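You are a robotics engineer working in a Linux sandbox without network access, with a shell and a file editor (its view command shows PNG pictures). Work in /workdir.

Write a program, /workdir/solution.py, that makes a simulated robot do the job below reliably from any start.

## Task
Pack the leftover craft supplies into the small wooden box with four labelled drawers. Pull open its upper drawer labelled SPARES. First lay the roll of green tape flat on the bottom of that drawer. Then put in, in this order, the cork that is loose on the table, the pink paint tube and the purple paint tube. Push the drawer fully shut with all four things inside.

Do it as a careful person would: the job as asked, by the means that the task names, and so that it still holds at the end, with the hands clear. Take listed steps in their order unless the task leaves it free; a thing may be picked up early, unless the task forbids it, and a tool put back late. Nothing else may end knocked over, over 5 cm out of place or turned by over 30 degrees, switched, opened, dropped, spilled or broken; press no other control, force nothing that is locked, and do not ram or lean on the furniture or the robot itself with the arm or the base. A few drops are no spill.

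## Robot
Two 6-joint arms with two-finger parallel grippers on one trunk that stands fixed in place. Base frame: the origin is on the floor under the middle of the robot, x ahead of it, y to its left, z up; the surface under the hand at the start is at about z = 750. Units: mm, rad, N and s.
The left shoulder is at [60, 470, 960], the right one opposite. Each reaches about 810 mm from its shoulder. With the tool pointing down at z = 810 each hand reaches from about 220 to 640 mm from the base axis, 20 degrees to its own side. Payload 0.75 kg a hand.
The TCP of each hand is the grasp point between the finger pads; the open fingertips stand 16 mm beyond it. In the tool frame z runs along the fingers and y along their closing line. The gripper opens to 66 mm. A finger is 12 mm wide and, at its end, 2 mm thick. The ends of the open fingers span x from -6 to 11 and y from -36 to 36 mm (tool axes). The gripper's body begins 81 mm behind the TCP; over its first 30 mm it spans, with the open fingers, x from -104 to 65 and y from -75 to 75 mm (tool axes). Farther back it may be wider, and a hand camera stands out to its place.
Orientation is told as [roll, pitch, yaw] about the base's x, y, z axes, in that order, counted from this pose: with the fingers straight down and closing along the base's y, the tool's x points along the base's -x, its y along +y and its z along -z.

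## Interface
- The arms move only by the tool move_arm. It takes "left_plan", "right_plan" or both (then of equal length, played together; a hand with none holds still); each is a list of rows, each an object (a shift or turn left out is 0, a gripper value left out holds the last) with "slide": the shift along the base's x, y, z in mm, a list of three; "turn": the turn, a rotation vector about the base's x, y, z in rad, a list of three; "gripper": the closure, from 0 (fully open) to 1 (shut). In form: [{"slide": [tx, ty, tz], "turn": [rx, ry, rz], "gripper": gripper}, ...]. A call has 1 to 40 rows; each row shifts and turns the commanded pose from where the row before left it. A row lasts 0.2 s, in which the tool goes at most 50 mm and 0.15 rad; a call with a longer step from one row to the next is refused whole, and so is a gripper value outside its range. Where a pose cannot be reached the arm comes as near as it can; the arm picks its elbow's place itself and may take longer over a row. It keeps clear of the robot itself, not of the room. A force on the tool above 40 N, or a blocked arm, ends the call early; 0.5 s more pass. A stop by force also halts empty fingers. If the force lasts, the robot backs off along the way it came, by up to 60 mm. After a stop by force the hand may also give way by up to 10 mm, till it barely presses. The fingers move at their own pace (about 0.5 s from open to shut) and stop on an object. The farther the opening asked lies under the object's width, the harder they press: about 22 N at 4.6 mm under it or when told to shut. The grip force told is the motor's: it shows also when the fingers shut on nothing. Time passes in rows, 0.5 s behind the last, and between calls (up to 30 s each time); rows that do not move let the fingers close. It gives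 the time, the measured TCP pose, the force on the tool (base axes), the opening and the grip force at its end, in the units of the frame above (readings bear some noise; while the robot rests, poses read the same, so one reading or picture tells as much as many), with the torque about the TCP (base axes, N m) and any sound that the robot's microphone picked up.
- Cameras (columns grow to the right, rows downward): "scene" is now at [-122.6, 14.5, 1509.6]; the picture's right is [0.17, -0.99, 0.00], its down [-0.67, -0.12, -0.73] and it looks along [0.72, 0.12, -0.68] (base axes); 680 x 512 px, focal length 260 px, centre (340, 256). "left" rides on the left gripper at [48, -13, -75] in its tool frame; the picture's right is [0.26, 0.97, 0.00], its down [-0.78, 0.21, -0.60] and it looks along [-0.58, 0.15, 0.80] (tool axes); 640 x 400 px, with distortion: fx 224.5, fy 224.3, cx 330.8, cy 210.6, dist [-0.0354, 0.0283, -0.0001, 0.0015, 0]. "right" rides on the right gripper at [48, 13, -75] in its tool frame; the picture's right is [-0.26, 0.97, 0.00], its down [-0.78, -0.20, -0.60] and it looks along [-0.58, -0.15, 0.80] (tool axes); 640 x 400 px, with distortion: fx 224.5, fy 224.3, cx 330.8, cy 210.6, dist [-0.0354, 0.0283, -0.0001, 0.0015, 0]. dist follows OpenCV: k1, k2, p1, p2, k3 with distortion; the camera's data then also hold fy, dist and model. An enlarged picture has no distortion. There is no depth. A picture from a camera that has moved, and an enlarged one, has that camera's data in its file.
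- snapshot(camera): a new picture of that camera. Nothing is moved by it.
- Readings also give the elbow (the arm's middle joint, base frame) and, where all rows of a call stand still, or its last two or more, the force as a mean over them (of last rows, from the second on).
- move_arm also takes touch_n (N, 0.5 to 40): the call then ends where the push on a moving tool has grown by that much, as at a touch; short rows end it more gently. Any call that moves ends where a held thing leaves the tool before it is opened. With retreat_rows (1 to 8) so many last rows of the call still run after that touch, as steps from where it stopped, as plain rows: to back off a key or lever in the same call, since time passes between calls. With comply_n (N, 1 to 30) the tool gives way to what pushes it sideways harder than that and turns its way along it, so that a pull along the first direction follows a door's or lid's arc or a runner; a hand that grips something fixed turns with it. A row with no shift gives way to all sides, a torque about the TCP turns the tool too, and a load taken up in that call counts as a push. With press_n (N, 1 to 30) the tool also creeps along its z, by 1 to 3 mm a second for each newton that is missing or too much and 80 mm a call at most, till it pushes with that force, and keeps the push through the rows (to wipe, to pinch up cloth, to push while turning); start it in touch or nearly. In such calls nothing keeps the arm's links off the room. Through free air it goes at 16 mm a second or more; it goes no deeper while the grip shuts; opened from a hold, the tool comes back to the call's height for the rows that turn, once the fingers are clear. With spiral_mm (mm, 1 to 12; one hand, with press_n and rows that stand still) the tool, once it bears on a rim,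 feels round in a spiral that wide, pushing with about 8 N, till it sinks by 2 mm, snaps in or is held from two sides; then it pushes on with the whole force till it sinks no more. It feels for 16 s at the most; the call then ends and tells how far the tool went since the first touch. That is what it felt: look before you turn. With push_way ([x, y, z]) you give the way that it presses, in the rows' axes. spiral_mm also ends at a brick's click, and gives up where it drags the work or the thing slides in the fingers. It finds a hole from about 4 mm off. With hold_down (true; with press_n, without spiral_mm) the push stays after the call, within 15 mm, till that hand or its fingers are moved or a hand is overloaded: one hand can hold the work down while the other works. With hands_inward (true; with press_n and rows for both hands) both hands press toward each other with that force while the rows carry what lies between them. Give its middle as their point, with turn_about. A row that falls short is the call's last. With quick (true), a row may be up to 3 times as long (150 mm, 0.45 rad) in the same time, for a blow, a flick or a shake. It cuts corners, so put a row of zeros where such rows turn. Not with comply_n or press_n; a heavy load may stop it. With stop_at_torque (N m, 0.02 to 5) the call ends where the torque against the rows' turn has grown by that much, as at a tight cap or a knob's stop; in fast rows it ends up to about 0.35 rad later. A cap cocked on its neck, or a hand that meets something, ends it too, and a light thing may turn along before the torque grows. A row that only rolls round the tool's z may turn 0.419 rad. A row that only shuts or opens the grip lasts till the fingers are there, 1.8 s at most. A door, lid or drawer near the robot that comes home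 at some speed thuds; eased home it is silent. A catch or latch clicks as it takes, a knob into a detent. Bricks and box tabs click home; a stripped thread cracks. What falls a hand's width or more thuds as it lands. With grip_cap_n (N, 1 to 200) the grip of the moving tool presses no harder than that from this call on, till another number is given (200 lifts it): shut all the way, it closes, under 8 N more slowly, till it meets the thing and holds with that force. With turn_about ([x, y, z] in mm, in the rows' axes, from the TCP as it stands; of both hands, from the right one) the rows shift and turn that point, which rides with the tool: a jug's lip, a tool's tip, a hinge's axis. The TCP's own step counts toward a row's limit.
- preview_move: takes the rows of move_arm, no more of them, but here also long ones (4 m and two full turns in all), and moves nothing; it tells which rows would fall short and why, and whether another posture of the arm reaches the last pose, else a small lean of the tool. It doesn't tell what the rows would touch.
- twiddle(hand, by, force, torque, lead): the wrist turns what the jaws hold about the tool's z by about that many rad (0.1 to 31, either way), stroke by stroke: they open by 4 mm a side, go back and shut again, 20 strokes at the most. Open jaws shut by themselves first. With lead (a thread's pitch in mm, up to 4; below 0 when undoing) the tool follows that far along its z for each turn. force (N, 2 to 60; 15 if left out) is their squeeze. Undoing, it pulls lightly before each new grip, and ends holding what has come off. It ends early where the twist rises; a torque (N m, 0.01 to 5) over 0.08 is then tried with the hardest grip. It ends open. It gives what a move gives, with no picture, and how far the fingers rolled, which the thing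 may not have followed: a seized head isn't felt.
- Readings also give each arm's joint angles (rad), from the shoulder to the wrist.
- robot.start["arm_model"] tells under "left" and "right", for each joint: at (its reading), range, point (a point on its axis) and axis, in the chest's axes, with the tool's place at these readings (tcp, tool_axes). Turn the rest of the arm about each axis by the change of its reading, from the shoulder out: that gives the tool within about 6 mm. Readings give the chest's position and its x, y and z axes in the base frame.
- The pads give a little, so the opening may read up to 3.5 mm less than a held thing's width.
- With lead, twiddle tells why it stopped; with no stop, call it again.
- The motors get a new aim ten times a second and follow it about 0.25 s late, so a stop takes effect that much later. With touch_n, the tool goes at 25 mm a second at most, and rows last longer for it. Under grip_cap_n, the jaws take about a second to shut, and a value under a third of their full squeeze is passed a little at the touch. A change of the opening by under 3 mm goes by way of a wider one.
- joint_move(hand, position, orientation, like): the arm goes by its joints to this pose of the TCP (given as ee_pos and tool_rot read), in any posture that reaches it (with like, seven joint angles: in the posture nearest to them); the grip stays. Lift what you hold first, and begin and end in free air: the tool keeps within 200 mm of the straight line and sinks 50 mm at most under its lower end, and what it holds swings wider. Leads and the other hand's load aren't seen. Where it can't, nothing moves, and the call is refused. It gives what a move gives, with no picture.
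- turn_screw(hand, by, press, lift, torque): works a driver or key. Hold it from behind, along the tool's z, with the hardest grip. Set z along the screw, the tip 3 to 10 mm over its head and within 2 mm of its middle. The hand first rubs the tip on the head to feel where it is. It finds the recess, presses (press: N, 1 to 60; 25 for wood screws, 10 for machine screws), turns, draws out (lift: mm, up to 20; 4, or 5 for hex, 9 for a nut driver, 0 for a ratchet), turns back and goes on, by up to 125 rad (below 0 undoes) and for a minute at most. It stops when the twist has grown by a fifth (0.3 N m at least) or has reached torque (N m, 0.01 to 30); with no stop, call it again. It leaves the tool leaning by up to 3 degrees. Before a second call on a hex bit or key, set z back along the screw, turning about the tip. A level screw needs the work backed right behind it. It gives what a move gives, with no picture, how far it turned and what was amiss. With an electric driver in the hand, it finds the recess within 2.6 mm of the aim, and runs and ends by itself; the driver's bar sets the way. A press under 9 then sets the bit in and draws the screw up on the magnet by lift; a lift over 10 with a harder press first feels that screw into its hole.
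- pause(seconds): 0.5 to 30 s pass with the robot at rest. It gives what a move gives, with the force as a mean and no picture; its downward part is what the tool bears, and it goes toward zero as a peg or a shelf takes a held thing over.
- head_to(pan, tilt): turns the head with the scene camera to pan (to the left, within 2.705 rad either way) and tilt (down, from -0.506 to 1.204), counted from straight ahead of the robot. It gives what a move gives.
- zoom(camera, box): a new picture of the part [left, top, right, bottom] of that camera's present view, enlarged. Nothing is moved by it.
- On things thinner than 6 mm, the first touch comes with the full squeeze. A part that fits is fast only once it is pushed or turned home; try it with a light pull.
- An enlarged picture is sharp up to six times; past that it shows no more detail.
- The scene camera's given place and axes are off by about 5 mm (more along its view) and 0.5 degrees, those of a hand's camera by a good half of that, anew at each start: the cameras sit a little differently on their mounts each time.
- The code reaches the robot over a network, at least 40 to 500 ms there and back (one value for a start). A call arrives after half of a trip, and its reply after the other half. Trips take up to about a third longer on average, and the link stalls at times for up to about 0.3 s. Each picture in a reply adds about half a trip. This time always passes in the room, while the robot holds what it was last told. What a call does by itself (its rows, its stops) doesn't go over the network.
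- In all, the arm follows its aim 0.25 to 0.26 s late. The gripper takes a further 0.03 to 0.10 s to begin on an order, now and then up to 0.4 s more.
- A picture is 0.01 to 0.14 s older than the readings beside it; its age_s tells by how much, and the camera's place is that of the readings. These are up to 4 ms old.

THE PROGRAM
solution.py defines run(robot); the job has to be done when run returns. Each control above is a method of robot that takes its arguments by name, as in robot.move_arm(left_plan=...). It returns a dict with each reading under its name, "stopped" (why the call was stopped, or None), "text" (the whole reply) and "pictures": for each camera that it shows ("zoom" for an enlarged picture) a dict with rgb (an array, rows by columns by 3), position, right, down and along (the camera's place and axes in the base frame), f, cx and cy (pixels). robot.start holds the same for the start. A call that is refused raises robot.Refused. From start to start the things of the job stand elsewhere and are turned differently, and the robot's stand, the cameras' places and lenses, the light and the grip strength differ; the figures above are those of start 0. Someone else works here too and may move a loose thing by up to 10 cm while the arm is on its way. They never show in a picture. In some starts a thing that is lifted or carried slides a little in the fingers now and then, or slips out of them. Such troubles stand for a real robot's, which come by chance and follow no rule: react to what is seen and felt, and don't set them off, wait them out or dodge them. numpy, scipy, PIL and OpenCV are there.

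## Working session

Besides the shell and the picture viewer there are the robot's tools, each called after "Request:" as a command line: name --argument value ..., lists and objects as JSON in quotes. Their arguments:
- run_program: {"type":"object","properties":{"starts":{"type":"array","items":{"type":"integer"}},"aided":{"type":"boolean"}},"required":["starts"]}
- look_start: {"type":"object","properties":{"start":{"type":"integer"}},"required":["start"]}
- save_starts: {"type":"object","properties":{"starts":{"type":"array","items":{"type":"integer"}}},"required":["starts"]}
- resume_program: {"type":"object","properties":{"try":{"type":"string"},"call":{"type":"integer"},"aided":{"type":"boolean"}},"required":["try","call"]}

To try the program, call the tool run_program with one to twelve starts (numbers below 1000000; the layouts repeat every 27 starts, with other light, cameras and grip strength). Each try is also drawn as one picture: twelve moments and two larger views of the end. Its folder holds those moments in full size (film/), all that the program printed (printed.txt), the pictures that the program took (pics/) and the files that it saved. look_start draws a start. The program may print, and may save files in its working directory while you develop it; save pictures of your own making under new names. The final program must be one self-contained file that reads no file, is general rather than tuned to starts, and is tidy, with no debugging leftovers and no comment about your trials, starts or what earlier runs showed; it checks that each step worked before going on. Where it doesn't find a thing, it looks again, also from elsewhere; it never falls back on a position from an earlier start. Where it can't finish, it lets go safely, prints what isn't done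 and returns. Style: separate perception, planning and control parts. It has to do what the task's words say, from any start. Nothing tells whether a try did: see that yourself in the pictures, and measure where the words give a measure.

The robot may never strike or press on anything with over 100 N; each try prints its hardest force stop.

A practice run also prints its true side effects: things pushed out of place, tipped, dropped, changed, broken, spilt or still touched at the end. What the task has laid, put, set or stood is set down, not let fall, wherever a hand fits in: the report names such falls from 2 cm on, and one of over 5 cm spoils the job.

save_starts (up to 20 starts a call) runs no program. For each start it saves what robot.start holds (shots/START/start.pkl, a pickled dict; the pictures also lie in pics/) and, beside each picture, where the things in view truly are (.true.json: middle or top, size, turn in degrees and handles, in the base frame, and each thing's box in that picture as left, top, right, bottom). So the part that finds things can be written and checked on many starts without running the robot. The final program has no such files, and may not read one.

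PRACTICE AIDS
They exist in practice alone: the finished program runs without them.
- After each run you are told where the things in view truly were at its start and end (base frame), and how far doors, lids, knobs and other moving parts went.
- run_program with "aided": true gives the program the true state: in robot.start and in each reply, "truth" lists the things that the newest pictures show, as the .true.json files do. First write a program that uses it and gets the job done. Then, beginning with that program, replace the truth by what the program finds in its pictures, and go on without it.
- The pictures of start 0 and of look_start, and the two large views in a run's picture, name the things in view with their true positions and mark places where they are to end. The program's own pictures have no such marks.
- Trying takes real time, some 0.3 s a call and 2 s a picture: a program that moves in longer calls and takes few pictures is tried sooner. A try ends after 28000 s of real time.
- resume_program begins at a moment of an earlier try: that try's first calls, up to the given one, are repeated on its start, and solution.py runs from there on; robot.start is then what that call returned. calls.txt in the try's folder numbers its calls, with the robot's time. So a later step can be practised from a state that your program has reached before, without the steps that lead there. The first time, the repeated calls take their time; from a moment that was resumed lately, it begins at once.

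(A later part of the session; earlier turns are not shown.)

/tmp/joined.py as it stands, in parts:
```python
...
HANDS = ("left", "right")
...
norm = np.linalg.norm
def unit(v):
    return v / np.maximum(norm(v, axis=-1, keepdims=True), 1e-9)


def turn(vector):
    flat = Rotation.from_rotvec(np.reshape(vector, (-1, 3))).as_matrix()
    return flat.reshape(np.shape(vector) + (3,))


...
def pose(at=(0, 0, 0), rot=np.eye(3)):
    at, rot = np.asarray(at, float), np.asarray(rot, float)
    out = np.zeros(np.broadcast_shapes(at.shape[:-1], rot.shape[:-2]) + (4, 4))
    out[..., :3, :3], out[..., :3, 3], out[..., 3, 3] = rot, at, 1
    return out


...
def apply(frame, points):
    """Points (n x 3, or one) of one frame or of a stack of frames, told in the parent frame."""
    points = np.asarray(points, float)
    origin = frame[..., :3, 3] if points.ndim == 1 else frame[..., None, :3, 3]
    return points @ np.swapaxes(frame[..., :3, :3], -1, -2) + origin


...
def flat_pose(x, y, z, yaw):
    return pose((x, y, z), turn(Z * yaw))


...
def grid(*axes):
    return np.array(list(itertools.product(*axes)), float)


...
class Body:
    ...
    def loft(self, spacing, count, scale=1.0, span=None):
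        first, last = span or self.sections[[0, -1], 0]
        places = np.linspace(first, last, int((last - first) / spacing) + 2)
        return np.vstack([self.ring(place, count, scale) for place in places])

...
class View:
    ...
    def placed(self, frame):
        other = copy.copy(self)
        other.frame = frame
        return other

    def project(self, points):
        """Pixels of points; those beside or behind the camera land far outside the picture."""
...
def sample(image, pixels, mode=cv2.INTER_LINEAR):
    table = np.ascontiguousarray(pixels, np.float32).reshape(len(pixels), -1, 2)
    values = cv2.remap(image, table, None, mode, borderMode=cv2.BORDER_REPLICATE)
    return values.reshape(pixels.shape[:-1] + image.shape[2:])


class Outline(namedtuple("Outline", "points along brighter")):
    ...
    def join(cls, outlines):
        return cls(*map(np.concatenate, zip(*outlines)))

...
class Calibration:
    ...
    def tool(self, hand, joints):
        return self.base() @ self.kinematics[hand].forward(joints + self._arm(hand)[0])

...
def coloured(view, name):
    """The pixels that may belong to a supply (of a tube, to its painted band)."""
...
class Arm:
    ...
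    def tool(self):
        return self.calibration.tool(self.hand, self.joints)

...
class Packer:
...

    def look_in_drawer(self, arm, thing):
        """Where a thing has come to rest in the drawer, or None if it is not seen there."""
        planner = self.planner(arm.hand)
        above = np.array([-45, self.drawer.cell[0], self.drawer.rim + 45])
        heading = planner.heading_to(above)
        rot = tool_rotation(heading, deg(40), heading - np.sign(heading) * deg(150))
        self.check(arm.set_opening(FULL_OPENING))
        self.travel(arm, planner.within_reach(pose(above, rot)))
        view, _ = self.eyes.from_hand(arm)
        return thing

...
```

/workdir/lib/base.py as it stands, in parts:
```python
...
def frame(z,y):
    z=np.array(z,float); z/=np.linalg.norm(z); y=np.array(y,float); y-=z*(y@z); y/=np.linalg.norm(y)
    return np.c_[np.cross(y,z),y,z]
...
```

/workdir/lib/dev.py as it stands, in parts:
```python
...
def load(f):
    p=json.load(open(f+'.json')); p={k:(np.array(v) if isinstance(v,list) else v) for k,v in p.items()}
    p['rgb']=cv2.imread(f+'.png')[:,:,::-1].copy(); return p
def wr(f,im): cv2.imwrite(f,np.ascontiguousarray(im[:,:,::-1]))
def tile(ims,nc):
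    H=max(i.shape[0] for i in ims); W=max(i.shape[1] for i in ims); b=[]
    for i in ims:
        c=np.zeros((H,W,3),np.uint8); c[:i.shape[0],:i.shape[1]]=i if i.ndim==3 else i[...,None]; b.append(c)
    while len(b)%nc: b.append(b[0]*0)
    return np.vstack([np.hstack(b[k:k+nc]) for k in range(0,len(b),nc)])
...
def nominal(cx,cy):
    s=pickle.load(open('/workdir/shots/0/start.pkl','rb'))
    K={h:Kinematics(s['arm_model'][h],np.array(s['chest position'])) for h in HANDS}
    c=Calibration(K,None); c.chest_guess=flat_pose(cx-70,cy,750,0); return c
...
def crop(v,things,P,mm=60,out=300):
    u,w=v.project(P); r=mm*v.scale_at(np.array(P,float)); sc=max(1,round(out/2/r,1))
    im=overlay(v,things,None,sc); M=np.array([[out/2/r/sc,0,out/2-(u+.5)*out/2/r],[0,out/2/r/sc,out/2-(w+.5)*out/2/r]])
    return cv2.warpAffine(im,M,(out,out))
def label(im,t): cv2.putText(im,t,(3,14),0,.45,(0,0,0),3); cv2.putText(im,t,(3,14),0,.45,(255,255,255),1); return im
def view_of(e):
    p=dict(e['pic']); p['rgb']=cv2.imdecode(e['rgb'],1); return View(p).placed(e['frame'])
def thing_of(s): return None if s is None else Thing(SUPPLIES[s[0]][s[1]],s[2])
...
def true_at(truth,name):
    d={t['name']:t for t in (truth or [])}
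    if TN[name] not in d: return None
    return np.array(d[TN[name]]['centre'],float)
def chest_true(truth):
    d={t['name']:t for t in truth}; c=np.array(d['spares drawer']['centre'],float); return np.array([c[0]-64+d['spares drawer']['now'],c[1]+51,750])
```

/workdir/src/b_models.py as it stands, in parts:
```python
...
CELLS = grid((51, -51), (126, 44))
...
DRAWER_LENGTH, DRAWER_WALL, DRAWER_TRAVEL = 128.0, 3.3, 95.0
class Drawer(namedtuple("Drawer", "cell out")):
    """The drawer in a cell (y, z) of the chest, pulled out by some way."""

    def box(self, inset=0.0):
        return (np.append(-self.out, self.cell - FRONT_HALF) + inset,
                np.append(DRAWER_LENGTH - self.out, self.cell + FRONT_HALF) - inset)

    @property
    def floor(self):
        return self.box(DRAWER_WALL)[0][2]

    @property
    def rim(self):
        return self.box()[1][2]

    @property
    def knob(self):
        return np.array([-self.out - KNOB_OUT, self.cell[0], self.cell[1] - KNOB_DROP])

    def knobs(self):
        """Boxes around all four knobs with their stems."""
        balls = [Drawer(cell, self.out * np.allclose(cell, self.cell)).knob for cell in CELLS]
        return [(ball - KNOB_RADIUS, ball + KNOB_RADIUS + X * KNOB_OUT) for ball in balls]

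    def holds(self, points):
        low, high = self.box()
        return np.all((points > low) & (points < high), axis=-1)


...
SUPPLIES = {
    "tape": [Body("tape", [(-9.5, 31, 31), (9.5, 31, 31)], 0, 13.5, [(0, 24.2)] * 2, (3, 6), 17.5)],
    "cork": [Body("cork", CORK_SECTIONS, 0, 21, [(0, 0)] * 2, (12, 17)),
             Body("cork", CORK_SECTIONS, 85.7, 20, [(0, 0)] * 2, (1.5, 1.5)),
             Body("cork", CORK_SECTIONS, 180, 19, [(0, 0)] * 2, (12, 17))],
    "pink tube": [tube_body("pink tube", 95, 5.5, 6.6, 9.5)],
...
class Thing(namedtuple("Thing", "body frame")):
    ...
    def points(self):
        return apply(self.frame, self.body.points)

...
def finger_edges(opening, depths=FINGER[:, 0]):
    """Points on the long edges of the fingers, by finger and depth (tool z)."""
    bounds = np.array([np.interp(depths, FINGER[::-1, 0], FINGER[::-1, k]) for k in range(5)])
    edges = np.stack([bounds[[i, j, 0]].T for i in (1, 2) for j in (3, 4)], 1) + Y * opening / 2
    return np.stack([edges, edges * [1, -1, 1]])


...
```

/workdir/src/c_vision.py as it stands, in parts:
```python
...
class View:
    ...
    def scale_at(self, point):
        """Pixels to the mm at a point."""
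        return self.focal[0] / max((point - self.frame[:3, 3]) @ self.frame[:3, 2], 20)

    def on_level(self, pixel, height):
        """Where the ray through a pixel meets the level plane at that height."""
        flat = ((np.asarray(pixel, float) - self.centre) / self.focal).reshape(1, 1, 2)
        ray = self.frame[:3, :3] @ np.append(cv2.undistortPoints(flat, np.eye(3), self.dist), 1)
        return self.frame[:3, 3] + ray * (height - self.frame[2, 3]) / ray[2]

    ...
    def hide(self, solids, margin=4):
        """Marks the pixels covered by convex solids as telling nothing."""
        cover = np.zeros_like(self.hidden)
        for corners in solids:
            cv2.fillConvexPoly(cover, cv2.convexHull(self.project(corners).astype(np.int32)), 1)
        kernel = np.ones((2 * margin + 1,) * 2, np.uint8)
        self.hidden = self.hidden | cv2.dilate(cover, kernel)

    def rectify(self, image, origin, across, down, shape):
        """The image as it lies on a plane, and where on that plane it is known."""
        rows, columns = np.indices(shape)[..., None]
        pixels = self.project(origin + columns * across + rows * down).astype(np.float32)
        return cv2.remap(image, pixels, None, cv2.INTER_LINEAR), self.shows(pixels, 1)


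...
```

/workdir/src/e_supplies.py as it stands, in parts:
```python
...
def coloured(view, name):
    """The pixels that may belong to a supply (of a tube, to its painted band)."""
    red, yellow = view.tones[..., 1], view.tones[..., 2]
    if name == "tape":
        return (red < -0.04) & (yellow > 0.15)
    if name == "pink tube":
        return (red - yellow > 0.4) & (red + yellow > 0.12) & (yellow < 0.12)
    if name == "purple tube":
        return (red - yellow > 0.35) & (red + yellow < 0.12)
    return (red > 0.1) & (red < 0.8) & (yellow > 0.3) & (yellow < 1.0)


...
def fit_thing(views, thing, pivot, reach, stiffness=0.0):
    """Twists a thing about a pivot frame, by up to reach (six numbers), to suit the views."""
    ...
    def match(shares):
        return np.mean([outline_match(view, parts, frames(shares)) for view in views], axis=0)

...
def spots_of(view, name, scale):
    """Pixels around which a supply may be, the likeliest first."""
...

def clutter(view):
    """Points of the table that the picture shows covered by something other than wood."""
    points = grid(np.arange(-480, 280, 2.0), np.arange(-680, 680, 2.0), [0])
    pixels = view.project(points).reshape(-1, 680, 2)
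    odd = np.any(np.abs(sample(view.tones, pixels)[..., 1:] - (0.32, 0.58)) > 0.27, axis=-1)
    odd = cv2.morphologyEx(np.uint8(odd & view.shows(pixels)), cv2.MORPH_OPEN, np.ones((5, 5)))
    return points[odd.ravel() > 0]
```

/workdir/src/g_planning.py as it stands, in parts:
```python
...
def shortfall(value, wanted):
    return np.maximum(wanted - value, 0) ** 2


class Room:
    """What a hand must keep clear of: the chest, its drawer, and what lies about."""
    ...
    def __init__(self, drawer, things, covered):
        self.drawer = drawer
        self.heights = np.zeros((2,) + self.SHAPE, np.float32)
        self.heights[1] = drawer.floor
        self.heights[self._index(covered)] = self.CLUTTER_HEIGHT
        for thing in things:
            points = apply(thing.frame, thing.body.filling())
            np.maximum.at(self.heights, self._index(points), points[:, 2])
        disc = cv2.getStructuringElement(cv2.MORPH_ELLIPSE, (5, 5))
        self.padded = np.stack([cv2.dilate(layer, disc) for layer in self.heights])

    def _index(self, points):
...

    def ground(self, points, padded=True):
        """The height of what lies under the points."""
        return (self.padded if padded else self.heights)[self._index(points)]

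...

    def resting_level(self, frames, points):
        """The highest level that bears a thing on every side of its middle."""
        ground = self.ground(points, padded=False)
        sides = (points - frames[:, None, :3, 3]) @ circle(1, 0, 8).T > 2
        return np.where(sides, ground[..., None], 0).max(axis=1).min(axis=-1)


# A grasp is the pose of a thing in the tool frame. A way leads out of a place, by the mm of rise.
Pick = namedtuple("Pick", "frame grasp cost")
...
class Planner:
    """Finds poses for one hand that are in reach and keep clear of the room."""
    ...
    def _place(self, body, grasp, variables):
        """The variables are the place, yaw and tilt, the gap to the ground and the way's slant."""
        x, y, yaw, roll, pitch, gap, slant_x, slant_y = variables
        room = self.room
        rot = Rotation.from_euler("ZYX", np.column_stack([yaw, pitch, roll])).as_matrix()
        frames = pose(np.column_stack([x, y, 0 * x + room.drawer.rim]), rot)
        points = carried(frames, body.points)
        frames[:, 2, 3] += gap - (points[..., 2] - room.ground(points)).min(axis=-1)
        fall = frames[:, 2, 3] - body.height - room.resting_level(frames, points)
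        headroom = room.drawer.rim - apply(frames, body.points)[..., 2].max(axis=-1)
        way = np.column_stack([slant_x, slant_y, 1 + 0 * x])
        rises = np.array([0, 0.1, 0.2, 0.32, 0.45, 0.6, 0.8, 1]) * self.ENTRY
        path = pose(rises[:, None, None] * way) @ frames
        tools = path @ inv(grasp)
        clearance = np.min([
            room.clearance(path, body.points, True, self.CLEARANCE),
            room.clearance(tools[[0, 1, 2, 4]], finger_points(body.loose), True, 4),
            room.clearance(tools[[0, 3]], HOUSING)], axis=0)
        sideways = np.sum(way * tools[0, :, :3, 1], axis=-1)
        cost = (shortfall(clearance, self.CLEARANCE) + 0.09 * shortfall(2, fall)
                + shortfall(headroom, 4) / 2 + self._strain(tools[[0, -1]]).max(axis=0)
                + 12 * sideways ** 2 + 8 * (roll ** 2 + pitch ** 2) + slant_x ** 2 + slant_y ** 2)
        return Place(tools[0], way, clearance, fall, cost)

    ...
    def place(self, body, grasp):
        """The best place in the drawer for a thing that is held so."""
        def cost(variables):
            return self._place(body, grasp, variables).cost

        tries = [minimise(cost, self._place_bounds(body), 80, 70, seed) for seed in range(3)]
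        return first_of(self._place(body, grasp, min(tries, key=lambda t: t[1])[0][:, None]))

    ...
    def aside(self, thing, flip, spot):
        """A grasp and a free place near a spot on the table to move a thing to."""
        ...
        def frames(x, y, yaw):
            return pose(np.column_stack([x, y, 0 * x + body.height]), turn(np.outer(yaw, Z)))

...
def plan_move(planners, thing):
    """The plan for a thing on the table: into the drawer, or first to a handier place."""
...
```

View /workdir/view/a.png

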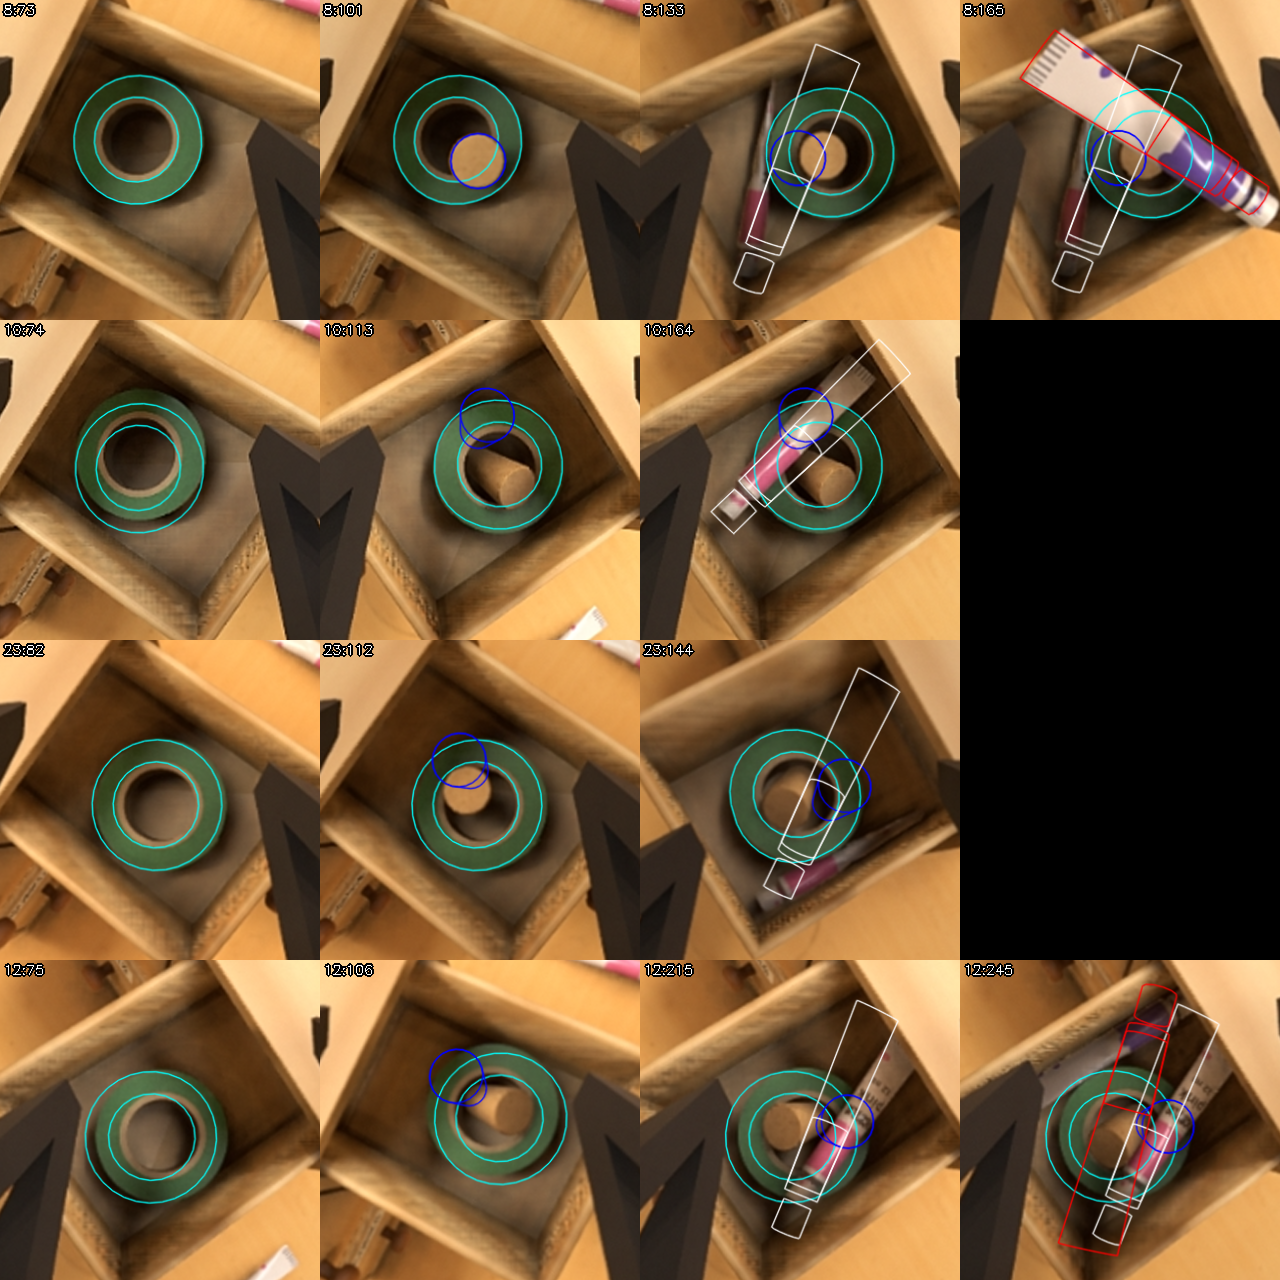

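View /workdir/view/b.png

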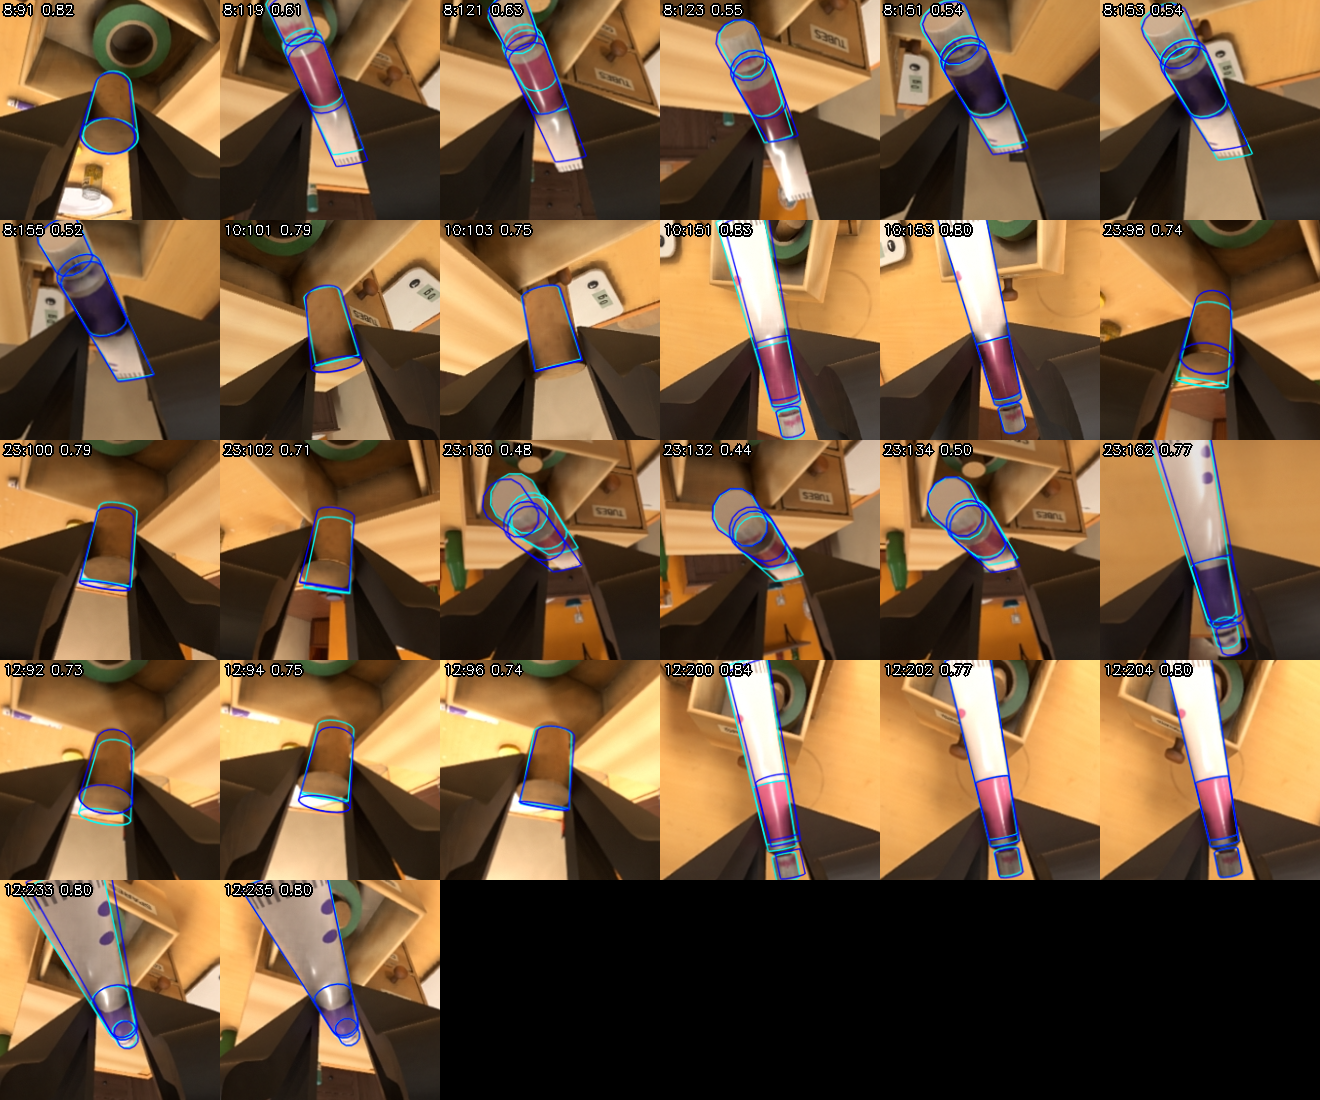

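```bash
cd /workdir && python - <<'E'
s=open('src/g_planning.py').read()
old=s[s.index("    def resting_level"):s.index("# A grasp is")]
new='''    def resting_level(self, body, middles):
        """The level on which a thing comes to rest; only the tape bears a tube steadily."""
        level = np.full(len(middles), self.drawer.floor)
        if self.tape and not body.round:
            distance = norm(middles[:, :2] - self.tape.frame[:2, 3], axis=-1)
            level += 2 * self.tape.body.height * np.clip((33 - distance) / 8, 0, 1)
        return level


'''
s=s.replace(old,new)
s=s.replace('''        self.drawer = drawer
        self.heights''','''        self.drawer = drawer
        self.tape = next((thing for thing in things
                          if thing.body.hole and drawer.holds(thing.frame[:3, 3])), None)
        self.heights''')
s=s.replace("room.resting_level(frames, points)","room.resting_level(body, frames[:, :3, 3])")
s=s.replace('''        disc = cv2.getStructuringElement(cv2.MORPH_ELLIPSE, (5, 5))
        self.padded = np.stack([cv2.dilate(layer, disc) for layer in self.heights])
''','''        self.heights = np.stack([cv2.dilate(layer, np.ones((size, size)))
                                 for layer, size in zip(self.heights, (5, 3))])
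''')
s=s.replace('''    def ground(self, points, padded=True):''','''    def ground(self, points):''').replace("(self.padded if padded else self.heights)[","self.heights[")
s=s.replace("0.09 * shortfall(2, fall)","0.03 * fall ** 2 + 0.05 * gap ** 2").replace("shortfall(headroom, 4) / 2","shortfall(headroom, 6) / 2")
open('src/g_planning.py','w').write(s)
s=open('src/b_models.py').read()
s=s.replace("(12, 17)","(14, 21)")
open('src/b_models.py','w').write(s)
E
cat > lib/seq.py <<'E'
exec(open('lib/dev.py').read())
import time
def sim(s,out=93.):
    T=pickle.load(open('/workdir/shots/%d/start.pkl'%s,'rb')).get('truth') or json.load(open('/workdir/shots/%d/pics/000_scene.true.json'%s))['things']
    T=T+sum([json.load(open(f))['things'] for f in glob.glob('/workdir/shots/%d/pics/*true.json'%s)],[])
    o=chest_true(T); cal=nominal(o[0]+70,o[1]); dr=Drawer(CELLS[2],out)
    loose={}
    for n in SUPPLIES:
        c=true_at(T,n); b=SUPPLIES[n][0]
        c={'pink tube':np.array([-48,-200,0]),'purple tube':np.array([-78,-291,0])}.get(n,None if c is None else c-o)
        if c is None: return
        loose[n]=Thing(b,flat_pose(c[0],c[1],b.height,0))
    packed={}; txt='start %d chest %s\n'%(s,o[:2])
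    for n in SUPPLIES:
        for k in range(3):
            t=time.time()
            room=Room(dr,[x for m,x in {**loose,**packed}.items() if m!=n],np.zeros((0,3)))
            pl={h:Planner(h,cal,room) for h in HANDS}
            p=plan_move(list(pl.values()),loose[n])
            if p is None: txt+='  %s NONE\n'%n; break
            if p.aside is not None:
                txt+='  %s aside %s %.1f %s\n'%(n,p.hand,p.cost,p.aside[:2,3]); loose[n]=Thing(p.thing.body,p.aside); continue
            q=pl[p.hand].place(p.thing.body,p.grasp); F=q.tool@p.grasp
            txt+='  %-11s %-5s plan %.1f place %.1f clear %.1f fall %.1f lean %.0f at %s ypr %s way %s %.0fs\n'%(n,p.hand,p.cost,q.cost,q.clearance,q.fall,np.degrees(np.arccos(-p.grasp[2,2])),F[:3,3].round(),Rotation.from_matrix(F[:3,:3]).as_euler('ZYX',degrees=True).round(),q.way[:2],time.time()-t)
            packed[n]=Thing(p.thing.body,flat_pose(F[0,3],F[1,3],F[2,3]-q.fall,np.arctan2(F[1,0],F[0,0]))); del loose[n]; break
    print(txt,end='',flush=True)
for s in sys.argv[1:]: sim(int(s))
E
export OMP_NUM_THREADS=1; python lib/seq.py 8 12 10 & python lib/seq.py 23 0 17; wait
```

```text
start 8 chest [480.  50.]
  tape        left  plan 7.5 place 2.9 clear 6.4 fall 5.1 lean 10 at [-21. -54. 109.] ypr [89.  5. -0.] way [-0.32  0.1 ] 5s
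  cork        left  plan 3.5 place 2.3 clear 6.7 fall 7.0 lean 7 at [-28. -54. 117.] ypr [ 92.  -1. -15.] way [-0.25  0.18] 5s
  pink tube   right plan 5.7 place 4.6 clear 6.8 fall 10.2 lean 30 at [-26. -34. 128.] ypr [ 9. 18. 10.] way [-0.5  -0.21] 5s
  purple tube right plan 7.7 place 6.6 clear 6.7 fall 13.6 lean 31 at [-24. -42. 132.] ypr [18. 13.  1.] way [-0.6 -0.2] 6s
start 12 chest [530.   0.]
  tape        right plan 10.0 place 6.2 clear 6.5 fall 11.8 lean 38 at [-51. -48. 115.] ypr [-101.  -16.   13.] way [-0.   -0.01] 13s
  cork        left  plan 15.5 place 13.0 clear 6.7 fall 20.6 lean 40 at [-30. -70. 131.] ypr [124.   0.   0.] way [-0.18  0.2 ] 6s
  pink tube   right plan 2.4 place 1.4 clear 6.7 fall 2.5 lean 26 at [-27. -43. 120.] ypr [ 2. 16.  9.] way [-0.37 -0.14] 3s
  purple tube right plan 6.4 place 5.6 clear 6.8 fall 11.8 lean 22 at [-27. -50. 131.] ypr [-17.  16.  11.] way [-0.55 -0.  ] 3s
start 23 chest [580. 100.]
  tape        left  plan 9.4 place 8.8 clear 5.8 fall 12.2 lean 14 at [-36. -48. 116.] ypr [-179.    1.   22.] way [-0.3  0. ] 3s
  cork        left  plan 10.8 place 9.7 clear 6.8 fall 16.8 lean 3 at [-35. -47. 127.] ypr [-87. -17.  10.] way [-0.2   0.28] 6s
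  pink tube aside right 0.6 [-245.44  -47.28]
  pink tube   left  plan 6.0 place 3.8 clear 6.7 fall 7.6 lean 39 at [-27. -69. 126.] ypr [-10.  21. -14.] way [-0.45  0.23] 5s
  purple tube aside right 0.6 [-245.36  -48.81]
  purple tube left  plan 8.1 place 7.1 clear 6.9 fall 13.0 lean 31 at [-24. -58. 132.] ypr [  4.  16. -19.] way [-0.62  0.2 ] 6s
start 10 chest [580.  50.]
  tape        left  plan 13.8 place 12.3 clear 5.4 fall 13.9 lean 27 at [-27. -49. 117.] ypr [-177.    3.   25.] way [-0.34  0.04] 8s
  cork        left  plan 15.5 place 11.5 clear 6.1 fall 17.9 lean 39 at [-23. -49. 128.] ypr [105.  -6. -15.] way [-0.31  0.1 ] 12s
  pink tube   right plan 11.1 place 8.6 clear 6.0 fall 13.3 lean 47 at [-20. -32. 131.] ypr [ 9. 14. 19.] way [-0.62 -0.31] 8s
  purple tube right plan 12.3 place 9.2 clear 6.0 fall 14.7 lean 51 at [-22. -35. 134.] ypr [11. 14.  8.] way [-0.74 -0.24] 8s
start 0 chest [530. 100.]
  tape        left  plan 4.2 place 4.0 clear 6.5 fall 8.9 lean 14 at [-51. -54. 112.] ypr [-85.  -2.  14.] way [ 0.   -0.02] 5s
  cork        left  plan 5.6 place 5.0 clear 6.6 fall 12.1 lean 13 at [-46. -55. 122.] ypr [-93.  -2.   2.] way [-0.1   0.48] 5s
  pink tube   right plan 20.2 place 16.1 clear 4.6 fall 14.3 lean 52 at [-34. -36. 132.] ypr [16. 20. 12.] way [-0.29 -0.24] 12s
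  purple tube right plan 24.6 place 21.5 clear 3.9 fall 15.8 lean 51 at [-33. -37. 135.] ypr [12. 15. 12.] way [-0.34 -0.28] 7s
start 17 chest [530.  50.]
  tape        left  plan 9.4 place 8.8 clear 5.9 fall 12.2 lean 13 at [-32. -47. 116.] ypr [-179.    1.   22.] way [-0.39  0.  ] 3s
  cork        left  plan 9.1 place 12.6 clear 6.9 fall 20.3 lean 33 at [-36. -59. 130.] ypr [170.  -2.   4.] way [-0.28  0.12] 4s
  pink tube   right plan 6.1 place 3.9 clear 6.9 fall 8.4 lean 42 at [-27. -34. 126.] ypr [10. 20. 13.] way [-0.45 -0.22] 3s
  purple tube right plan 7.8 place 5.5 clear 6.7 fall 11.3 lean 38 at [-21. -42. 130.] ypr [ 1. 16. 12.] way [-0.64 -0.17] 3s
```

```bash
cd /workdir && cat > /tmp/t2.py <<'E'
exec(open('lib/dev.py').read())
ims=[]
for s,ns in ((8,(101,133,165)),(10,(113,164)),(23,(112,144)),(12,(106,245))):
    L=pickle.load(open('runs/015_start%d/log.pkl'%s,'rb'))
    for i,e in enumerate(L):
        if e['n'] in ns and e['tag'].startswith('look_in_drawer'):
            v=view_of(e); w=view_of(L[i+1])
            def cr(v,im):
                u=copy.copy(v); u.rgb=np.ascontiguousarray(im); u.hidden=v.hidden*0; return crop(u,[],[-40,-51,125],70,200)
            g=lambda a,lo,hi:np.repeat(np.uint8(np.clip((a-lo)/(hi-lo),0,1)*255)[...,None],3,2)
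            m=np.dstack([coloured(v,'pink tube'),coloured(v,'tape'),coloured(v,'purple tube')]).astype(np.uint8)*255
            if e['n'] in (101,133,165,113,144,245): ims+=[cr(v,v.rgb),cr(v,g(v.light,3,5.5)),cr(v,g(v.tones[...,1],0,.6)),cr(v,g(v.tones[...,2],0,.8)),cr(v,m),cr(w,w.rgb)]
wr('view/a.png',tile(ims,6))
E
python /tmp/t2.py
```

```text
(no output)
```

View /workdir/view/a.png

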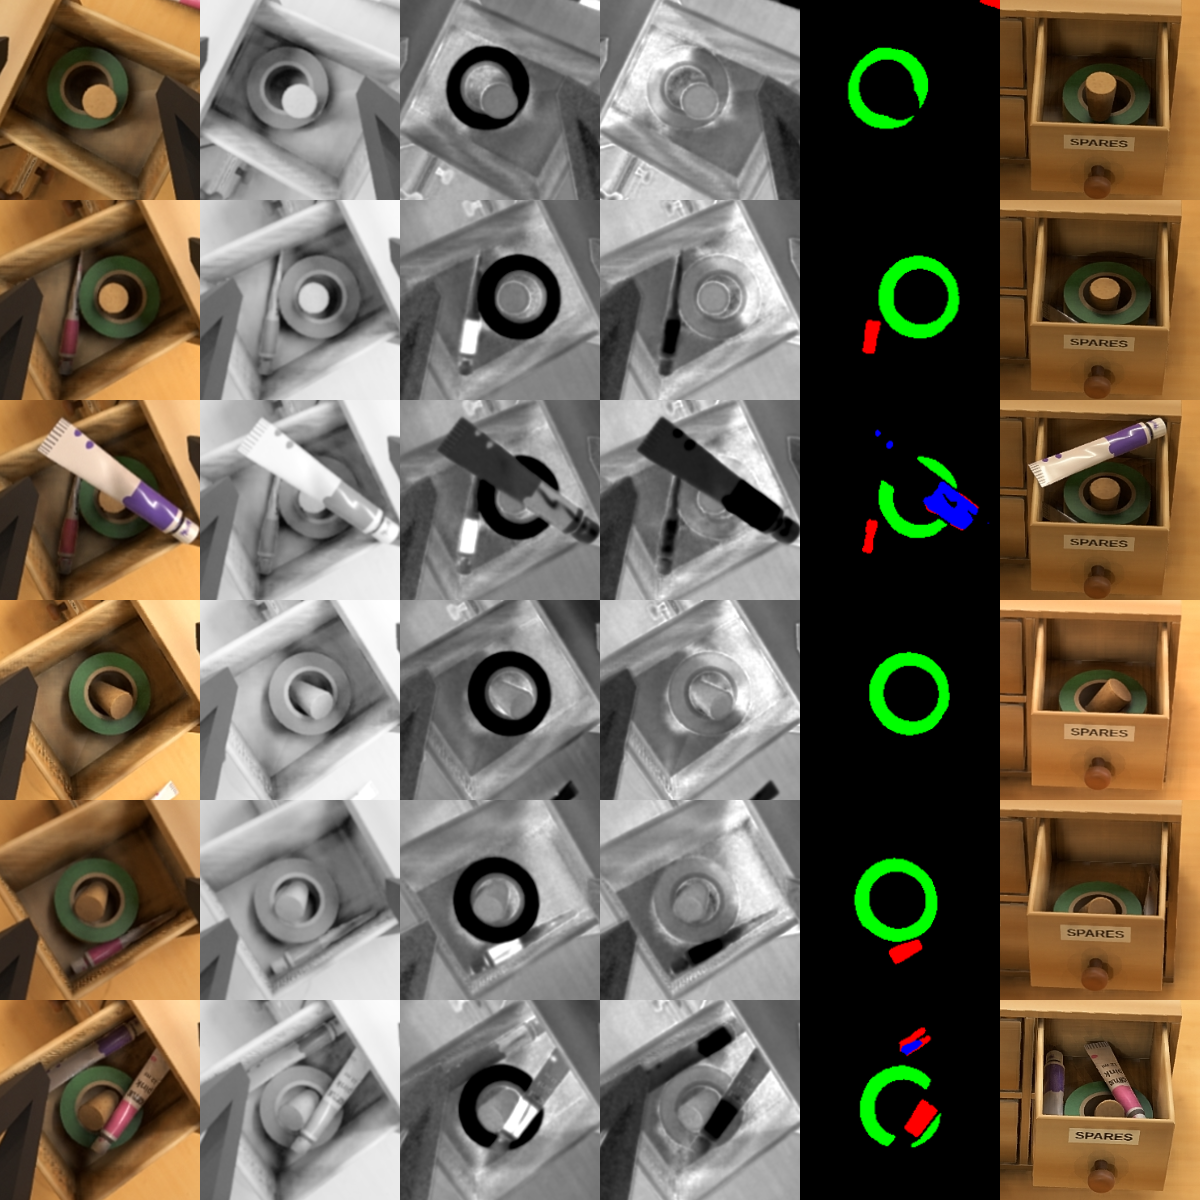

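```bash
cd /workdir && cat > /tmp/t2.py <<'E'
exec(open('lib/dev.py').read())
for d in sorted(glob.glob('runs/015_*')):
    L=pickle.load(open(d+'/log.pkl','rb')); o={}
    for e in L:
        for a,b,q,iv,F in e['fits']:
            if 'tube' in b[0] and q>.5:
                v=view_of(e).placed(F); t=thing_of(b)
                px=v.project(apply(t.frame,t.body.loft(3,8,.3,span=(-26,-8))))
                o.setdefault((b[0][:4],e['tag'][:9]),[]).append(np.median(sample(v.tones,px),axis=0)[1:])
        if e['tag'].startswith('look_in_drawer'):
            v=view_of(e); r,y=v.tones[...,1],v.tones[...,2]
            m=np.zeros_like(v.hidden); cv2.fillConvexPoly(m,cv2.convexHull(v.project(grid((-88,0),(-92,-10),[161])).astype(np.int32)),1)
            m=np.uint8((r-y>.35)&(y<.12)&(m>0)); m=cv2.erode(m,np.ones((3,3)))
            n,lab,st,_=cv2.connectedComponentsWithStats(m)
            for k in range(1,n):
                if st[k,4]>60: o.setdefault(('?','drawer'),[]).append(np.median(v.tones[lab==k],axis=0)[1:])
    for k,x in o.items(): print(d[-7:],k,' '.join('(%.2f %.2f)'%tuple(p) for p in x[:6]))
o=[]
for d in sorted(glob.glob('runs/014_*')):
    L,T=pickle.load(open(d+'/log.pkl','rb')); v=view_of(L[3])
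    o.append([np.median(sample(v.tones,v.project(np.array(c)+grid(np.arange(-24,-8,2),(-2,0,2),[6]))),axis=0)[1:] for c in ([-49,-200.5,0],[-78.7,-292,0])])
print(np.min(o,0),np.max(o,0))
E
python /tmp/t2.py
```

```text
start10 ('pink', 'look_at<t') (0.51 -0.15) (0.58 -0.18) (0.53 -0.15) (0.55 -0.18)
start10 ('pink', 'look_in_h') (0.72 -0.24) (0.69 -0.17)
start10 ('?', 'drawer') (0.70 -0.18)
start12 ('pink', 'look_at<t') (0.56 -0.16) (0.63 -0.14) (0.55 -0.17) (0.60 -0.16) (0.45 -0.13) (0.42 -0.14)
start12 ('pink', 'look_in_h') (0.65 -0.20) (0.58 -0.15) (0.59 -0.15)
start12 ('?', 'drawer') (0.71 -0.14) (0.36 -0.20) (0.71 -0.15)
start12 ('purp', 'look_at<t') (0.33 -0.46) (0.31 -0.42)
start12 ('purp', 'look_in_h') (0.26 -0.34) (0.25 -0.33)
start23 ('pink', 'look_at<t') (0.63 -0.13) (0.61 -0.05)
start23 ('?', 'drawer') (0.65 -0.15)
start23 ('purp', 'look_at<t') (0.26 -0.42) (0.32 -0.52)
start23 ('purp', 'look_in_h') (0.32 -0.59)
_start8 ('pink', 'look_at<t') (0.72 -0.15) (0.72 -0.14)
_start8 ('pink', 'look_in_h') (0.57 -0.14) (0.55 -0.11) (0.72 -0.16)
_start8 ('?', 'drawer') (0.70 -0.09) (0.32 -0.52) (0.71 0.03)
_start8 ('purp', 'look_at<t') (0.33 -0.49) (0.35 -0.43)
_start8 ('purp', 'look_in_h') (0.31 -0.41) (0.30 -0.34) (0.30 -0.39)
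[[ 0.51 -0.21]
 [ 0.28 -0.52]] [[ 0.73 -0.14]
 [ 0.37 -0.45]]
```

```bash
cd /workdir && python - <<'E'
s=open('src/e_supplies.py').read()
s=s.replace("return (red - yellow > 0.4) & (red + yellow > 0.12) & (yellow < 0.12)","return (red > 0.4) & (red < 1.1) & (red + yellow > 0.22) & (yellow < 0.12)")
s=s.replace("(red - yellow > 0.35) & (red + yellow < 0.12)","(red - yellow > 0.35) & (red + yellow < 0.22)")
s=s.replace('''def clutter(view):''','''def search_drawer(views, name, drawer):
    """The best match for a supply that lies in a drawer in any way; the first view is from above."""
    body, view = SUPPLIES[name][0], views[0]
    level = (drawer.floor + drawer.rim) / 2
    spots = spots_of(view, name, view.scale_at(np.append(drawer.cell * 0, level)))
    matches = []
    for pixel in spots[:2]:
        spot = view.on_level(pixel, level)
        ray = unit(view.frame[:3, 3] - spot)
        pivot = pose(spot, turn(np.cross(Z, ray)))
        for yaw in ([0] if body.round else [0, np.pi]):
            frame = flat_pose(*spot, yaw) @ pose(X * 17 * (not body.round))
            matches.append(fit_thing(views, Thing(body, frame), pivot,
                                     (12, 12, 45, 0.9, 0.9, 0 if body.round else 1.8)))
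    return max(matches, key=lambda match: match.quality * match.in_view, default=None)


def clutter(view):''')
open('src/e_supplies.py','w').write(s)
s=open('src/c_vision.py').read()
s=s.replace('''    def rectify(self''','''    def hide_around(self, corners):
        """Marks all pixels but those covered by a convex solid as telling nothing."""
        cover = np.ones_like(self.hidden)
        cv2.fillConvexPoly(cover, cv2.convexHull(self.project(corners).astype(np.int32)), 0)
        self.hidden = self.hidden | cover

    def rectify(self''')
open('src/c_vision.py','w').write(s)
s=open('src/b_models.py').read()
s=s.replace('''    @property
    def knob(self):''','''    @property
    def mouth(self):
        """Corners of the opening that is clear of the chest."""
        low, high = self.box(DRAWER_WALL)
        return grid((low[0], 0), (low[1], high[1]), [self.rim])

    @property
    def knob(self):''')
open('src/b_models.py','w').write(s)
E
cat > /tmp/t2.py <<'E'
exec(open('lib/dev.py').read())
import time
ims=[]
for s in (8,10,23,12):
    L=pickle.load(open('runs/015_start%d/log.pkl'%s,'rb')); k=0
    for i,e in enumerate(L):
        if e['tag'].startswith('look_in_drawer'):
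            name=list(SUPPLIES)[k]; k+=1
            dr=Drawer(*e['drawer']); v=view_of(e); w=view_of(L[i+1])
            v.hide(apply(e['tools'][e['cam']],finger_edges(66)[:,:4]).reshape(2,-1,3),3)
            for u in (v,w): u.hide_around(dr.mouth)
            if name in('tape','cork'):
                sc=v.scale_at(np.array([-45,-51,125.])); known=v.hidden==0
                bl=lambda im,sg:cv2.GaussianBlur(im.astype(np.float32),(0,0),sg*sc)
                dog=(bl(v.light,4)-bl(v.light*known,12)/(bl(known,12)+1e-6))*(bl(known,5)>.97)*(bl(v.tones[...,1],3)>.15)
                r,c=np.unravel_index(dog.argmax(),dog.shape); print(s,name,'dog %.2f'%dog.max(),v.on_level((c,r),126))
                if name=='cork': continue
            t=time.time(); f=search_drawer([v,w],name,dr)
            print(s,name,f and ('%.2f %.2f'%(f.quality,f.in_view),f.thing.frame[:3,3],'top %.0f'%f.thing.points[:,2].max(),np.degrees(np.arccos(f.thing.frame[2,2])).round()),'%.1fs'%(time.time()-t))
            if name!='tape':
                for u in (v,w): ims.append(label(crop(u,[f and f.thing],[-40,-51,125],70,240),'%d %s'%(s,name)))
wr('view/a.png',tile(ims,6))
E
python /tmp/t2.py
```

```text
8 tape dog 0.32 [ -9.34  -7.96 126.  ]
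8 tape ('0.81 0.89', array([-25.65, -55.24, 105.95]), 'top 116', np.float64(2.0)) 0.5s
8 cork dog 0.63 [-36.78 -51.77 126.  ]
8 pink tube ('0.61 0.50', array([-62.96, -54.42,  81.94]), 'top 103', np.float64(68.0)) 2.5s
8 purple tube ('0.75 0.88', array([-29.85, -50.36, 165.32]), 'top 174', np.float64(7.0)) 2.4s
10 tape dog 0.34 [ -7.62  -7.77 126.  ]
10 tape ('0.79 0.82', array([-25.27, -54.81, 106.71]), 'top 118', np.float64(4.0)) 0.5s
10 cork dog 0.55 [-30.22 -57.85 126.  ]
10 pink tube ('0.65 0.80', array([-30.46, -33.79, 124.62]), 'top 136', np.float64(6.0)) 2.4s
23 tape dog 0.29 [ -8.27  -6.47 126.  ]
23 tape ('0.83 0.74', array([-41.9 , -49.23, 108.24]), 'top 120', np.float64(5.0)) 0.5s
23 cork dog 0.62 [-33.91 -51.08 126.  ]
23 pink tube ('0.66 0.50', array([-38.61, -86.09,  89.2 ]), 'top 127', np.float64(63.0)) 2.2s
12 tape dog 0.28 [-53.4  -61.66 126.  ]
12 tape ('0.82 0.76', array([-43.64, -57.88, 107.6 ]), 'top 120', np.float64(6.0)) 0.6s
12 cork dog 0.42 [-42.62 -58.85 126.  ]
12 pink tube ('0.71 0.87', array([-18.98, -65.04, 118.49]), 'top 127', np.float64(1.0)) 2.4s
12 purple tube ('0.58 0.99', array([-17.79, -21.18, 120.23]), 'top 157', np.float64(64.0)) 2.4s
```

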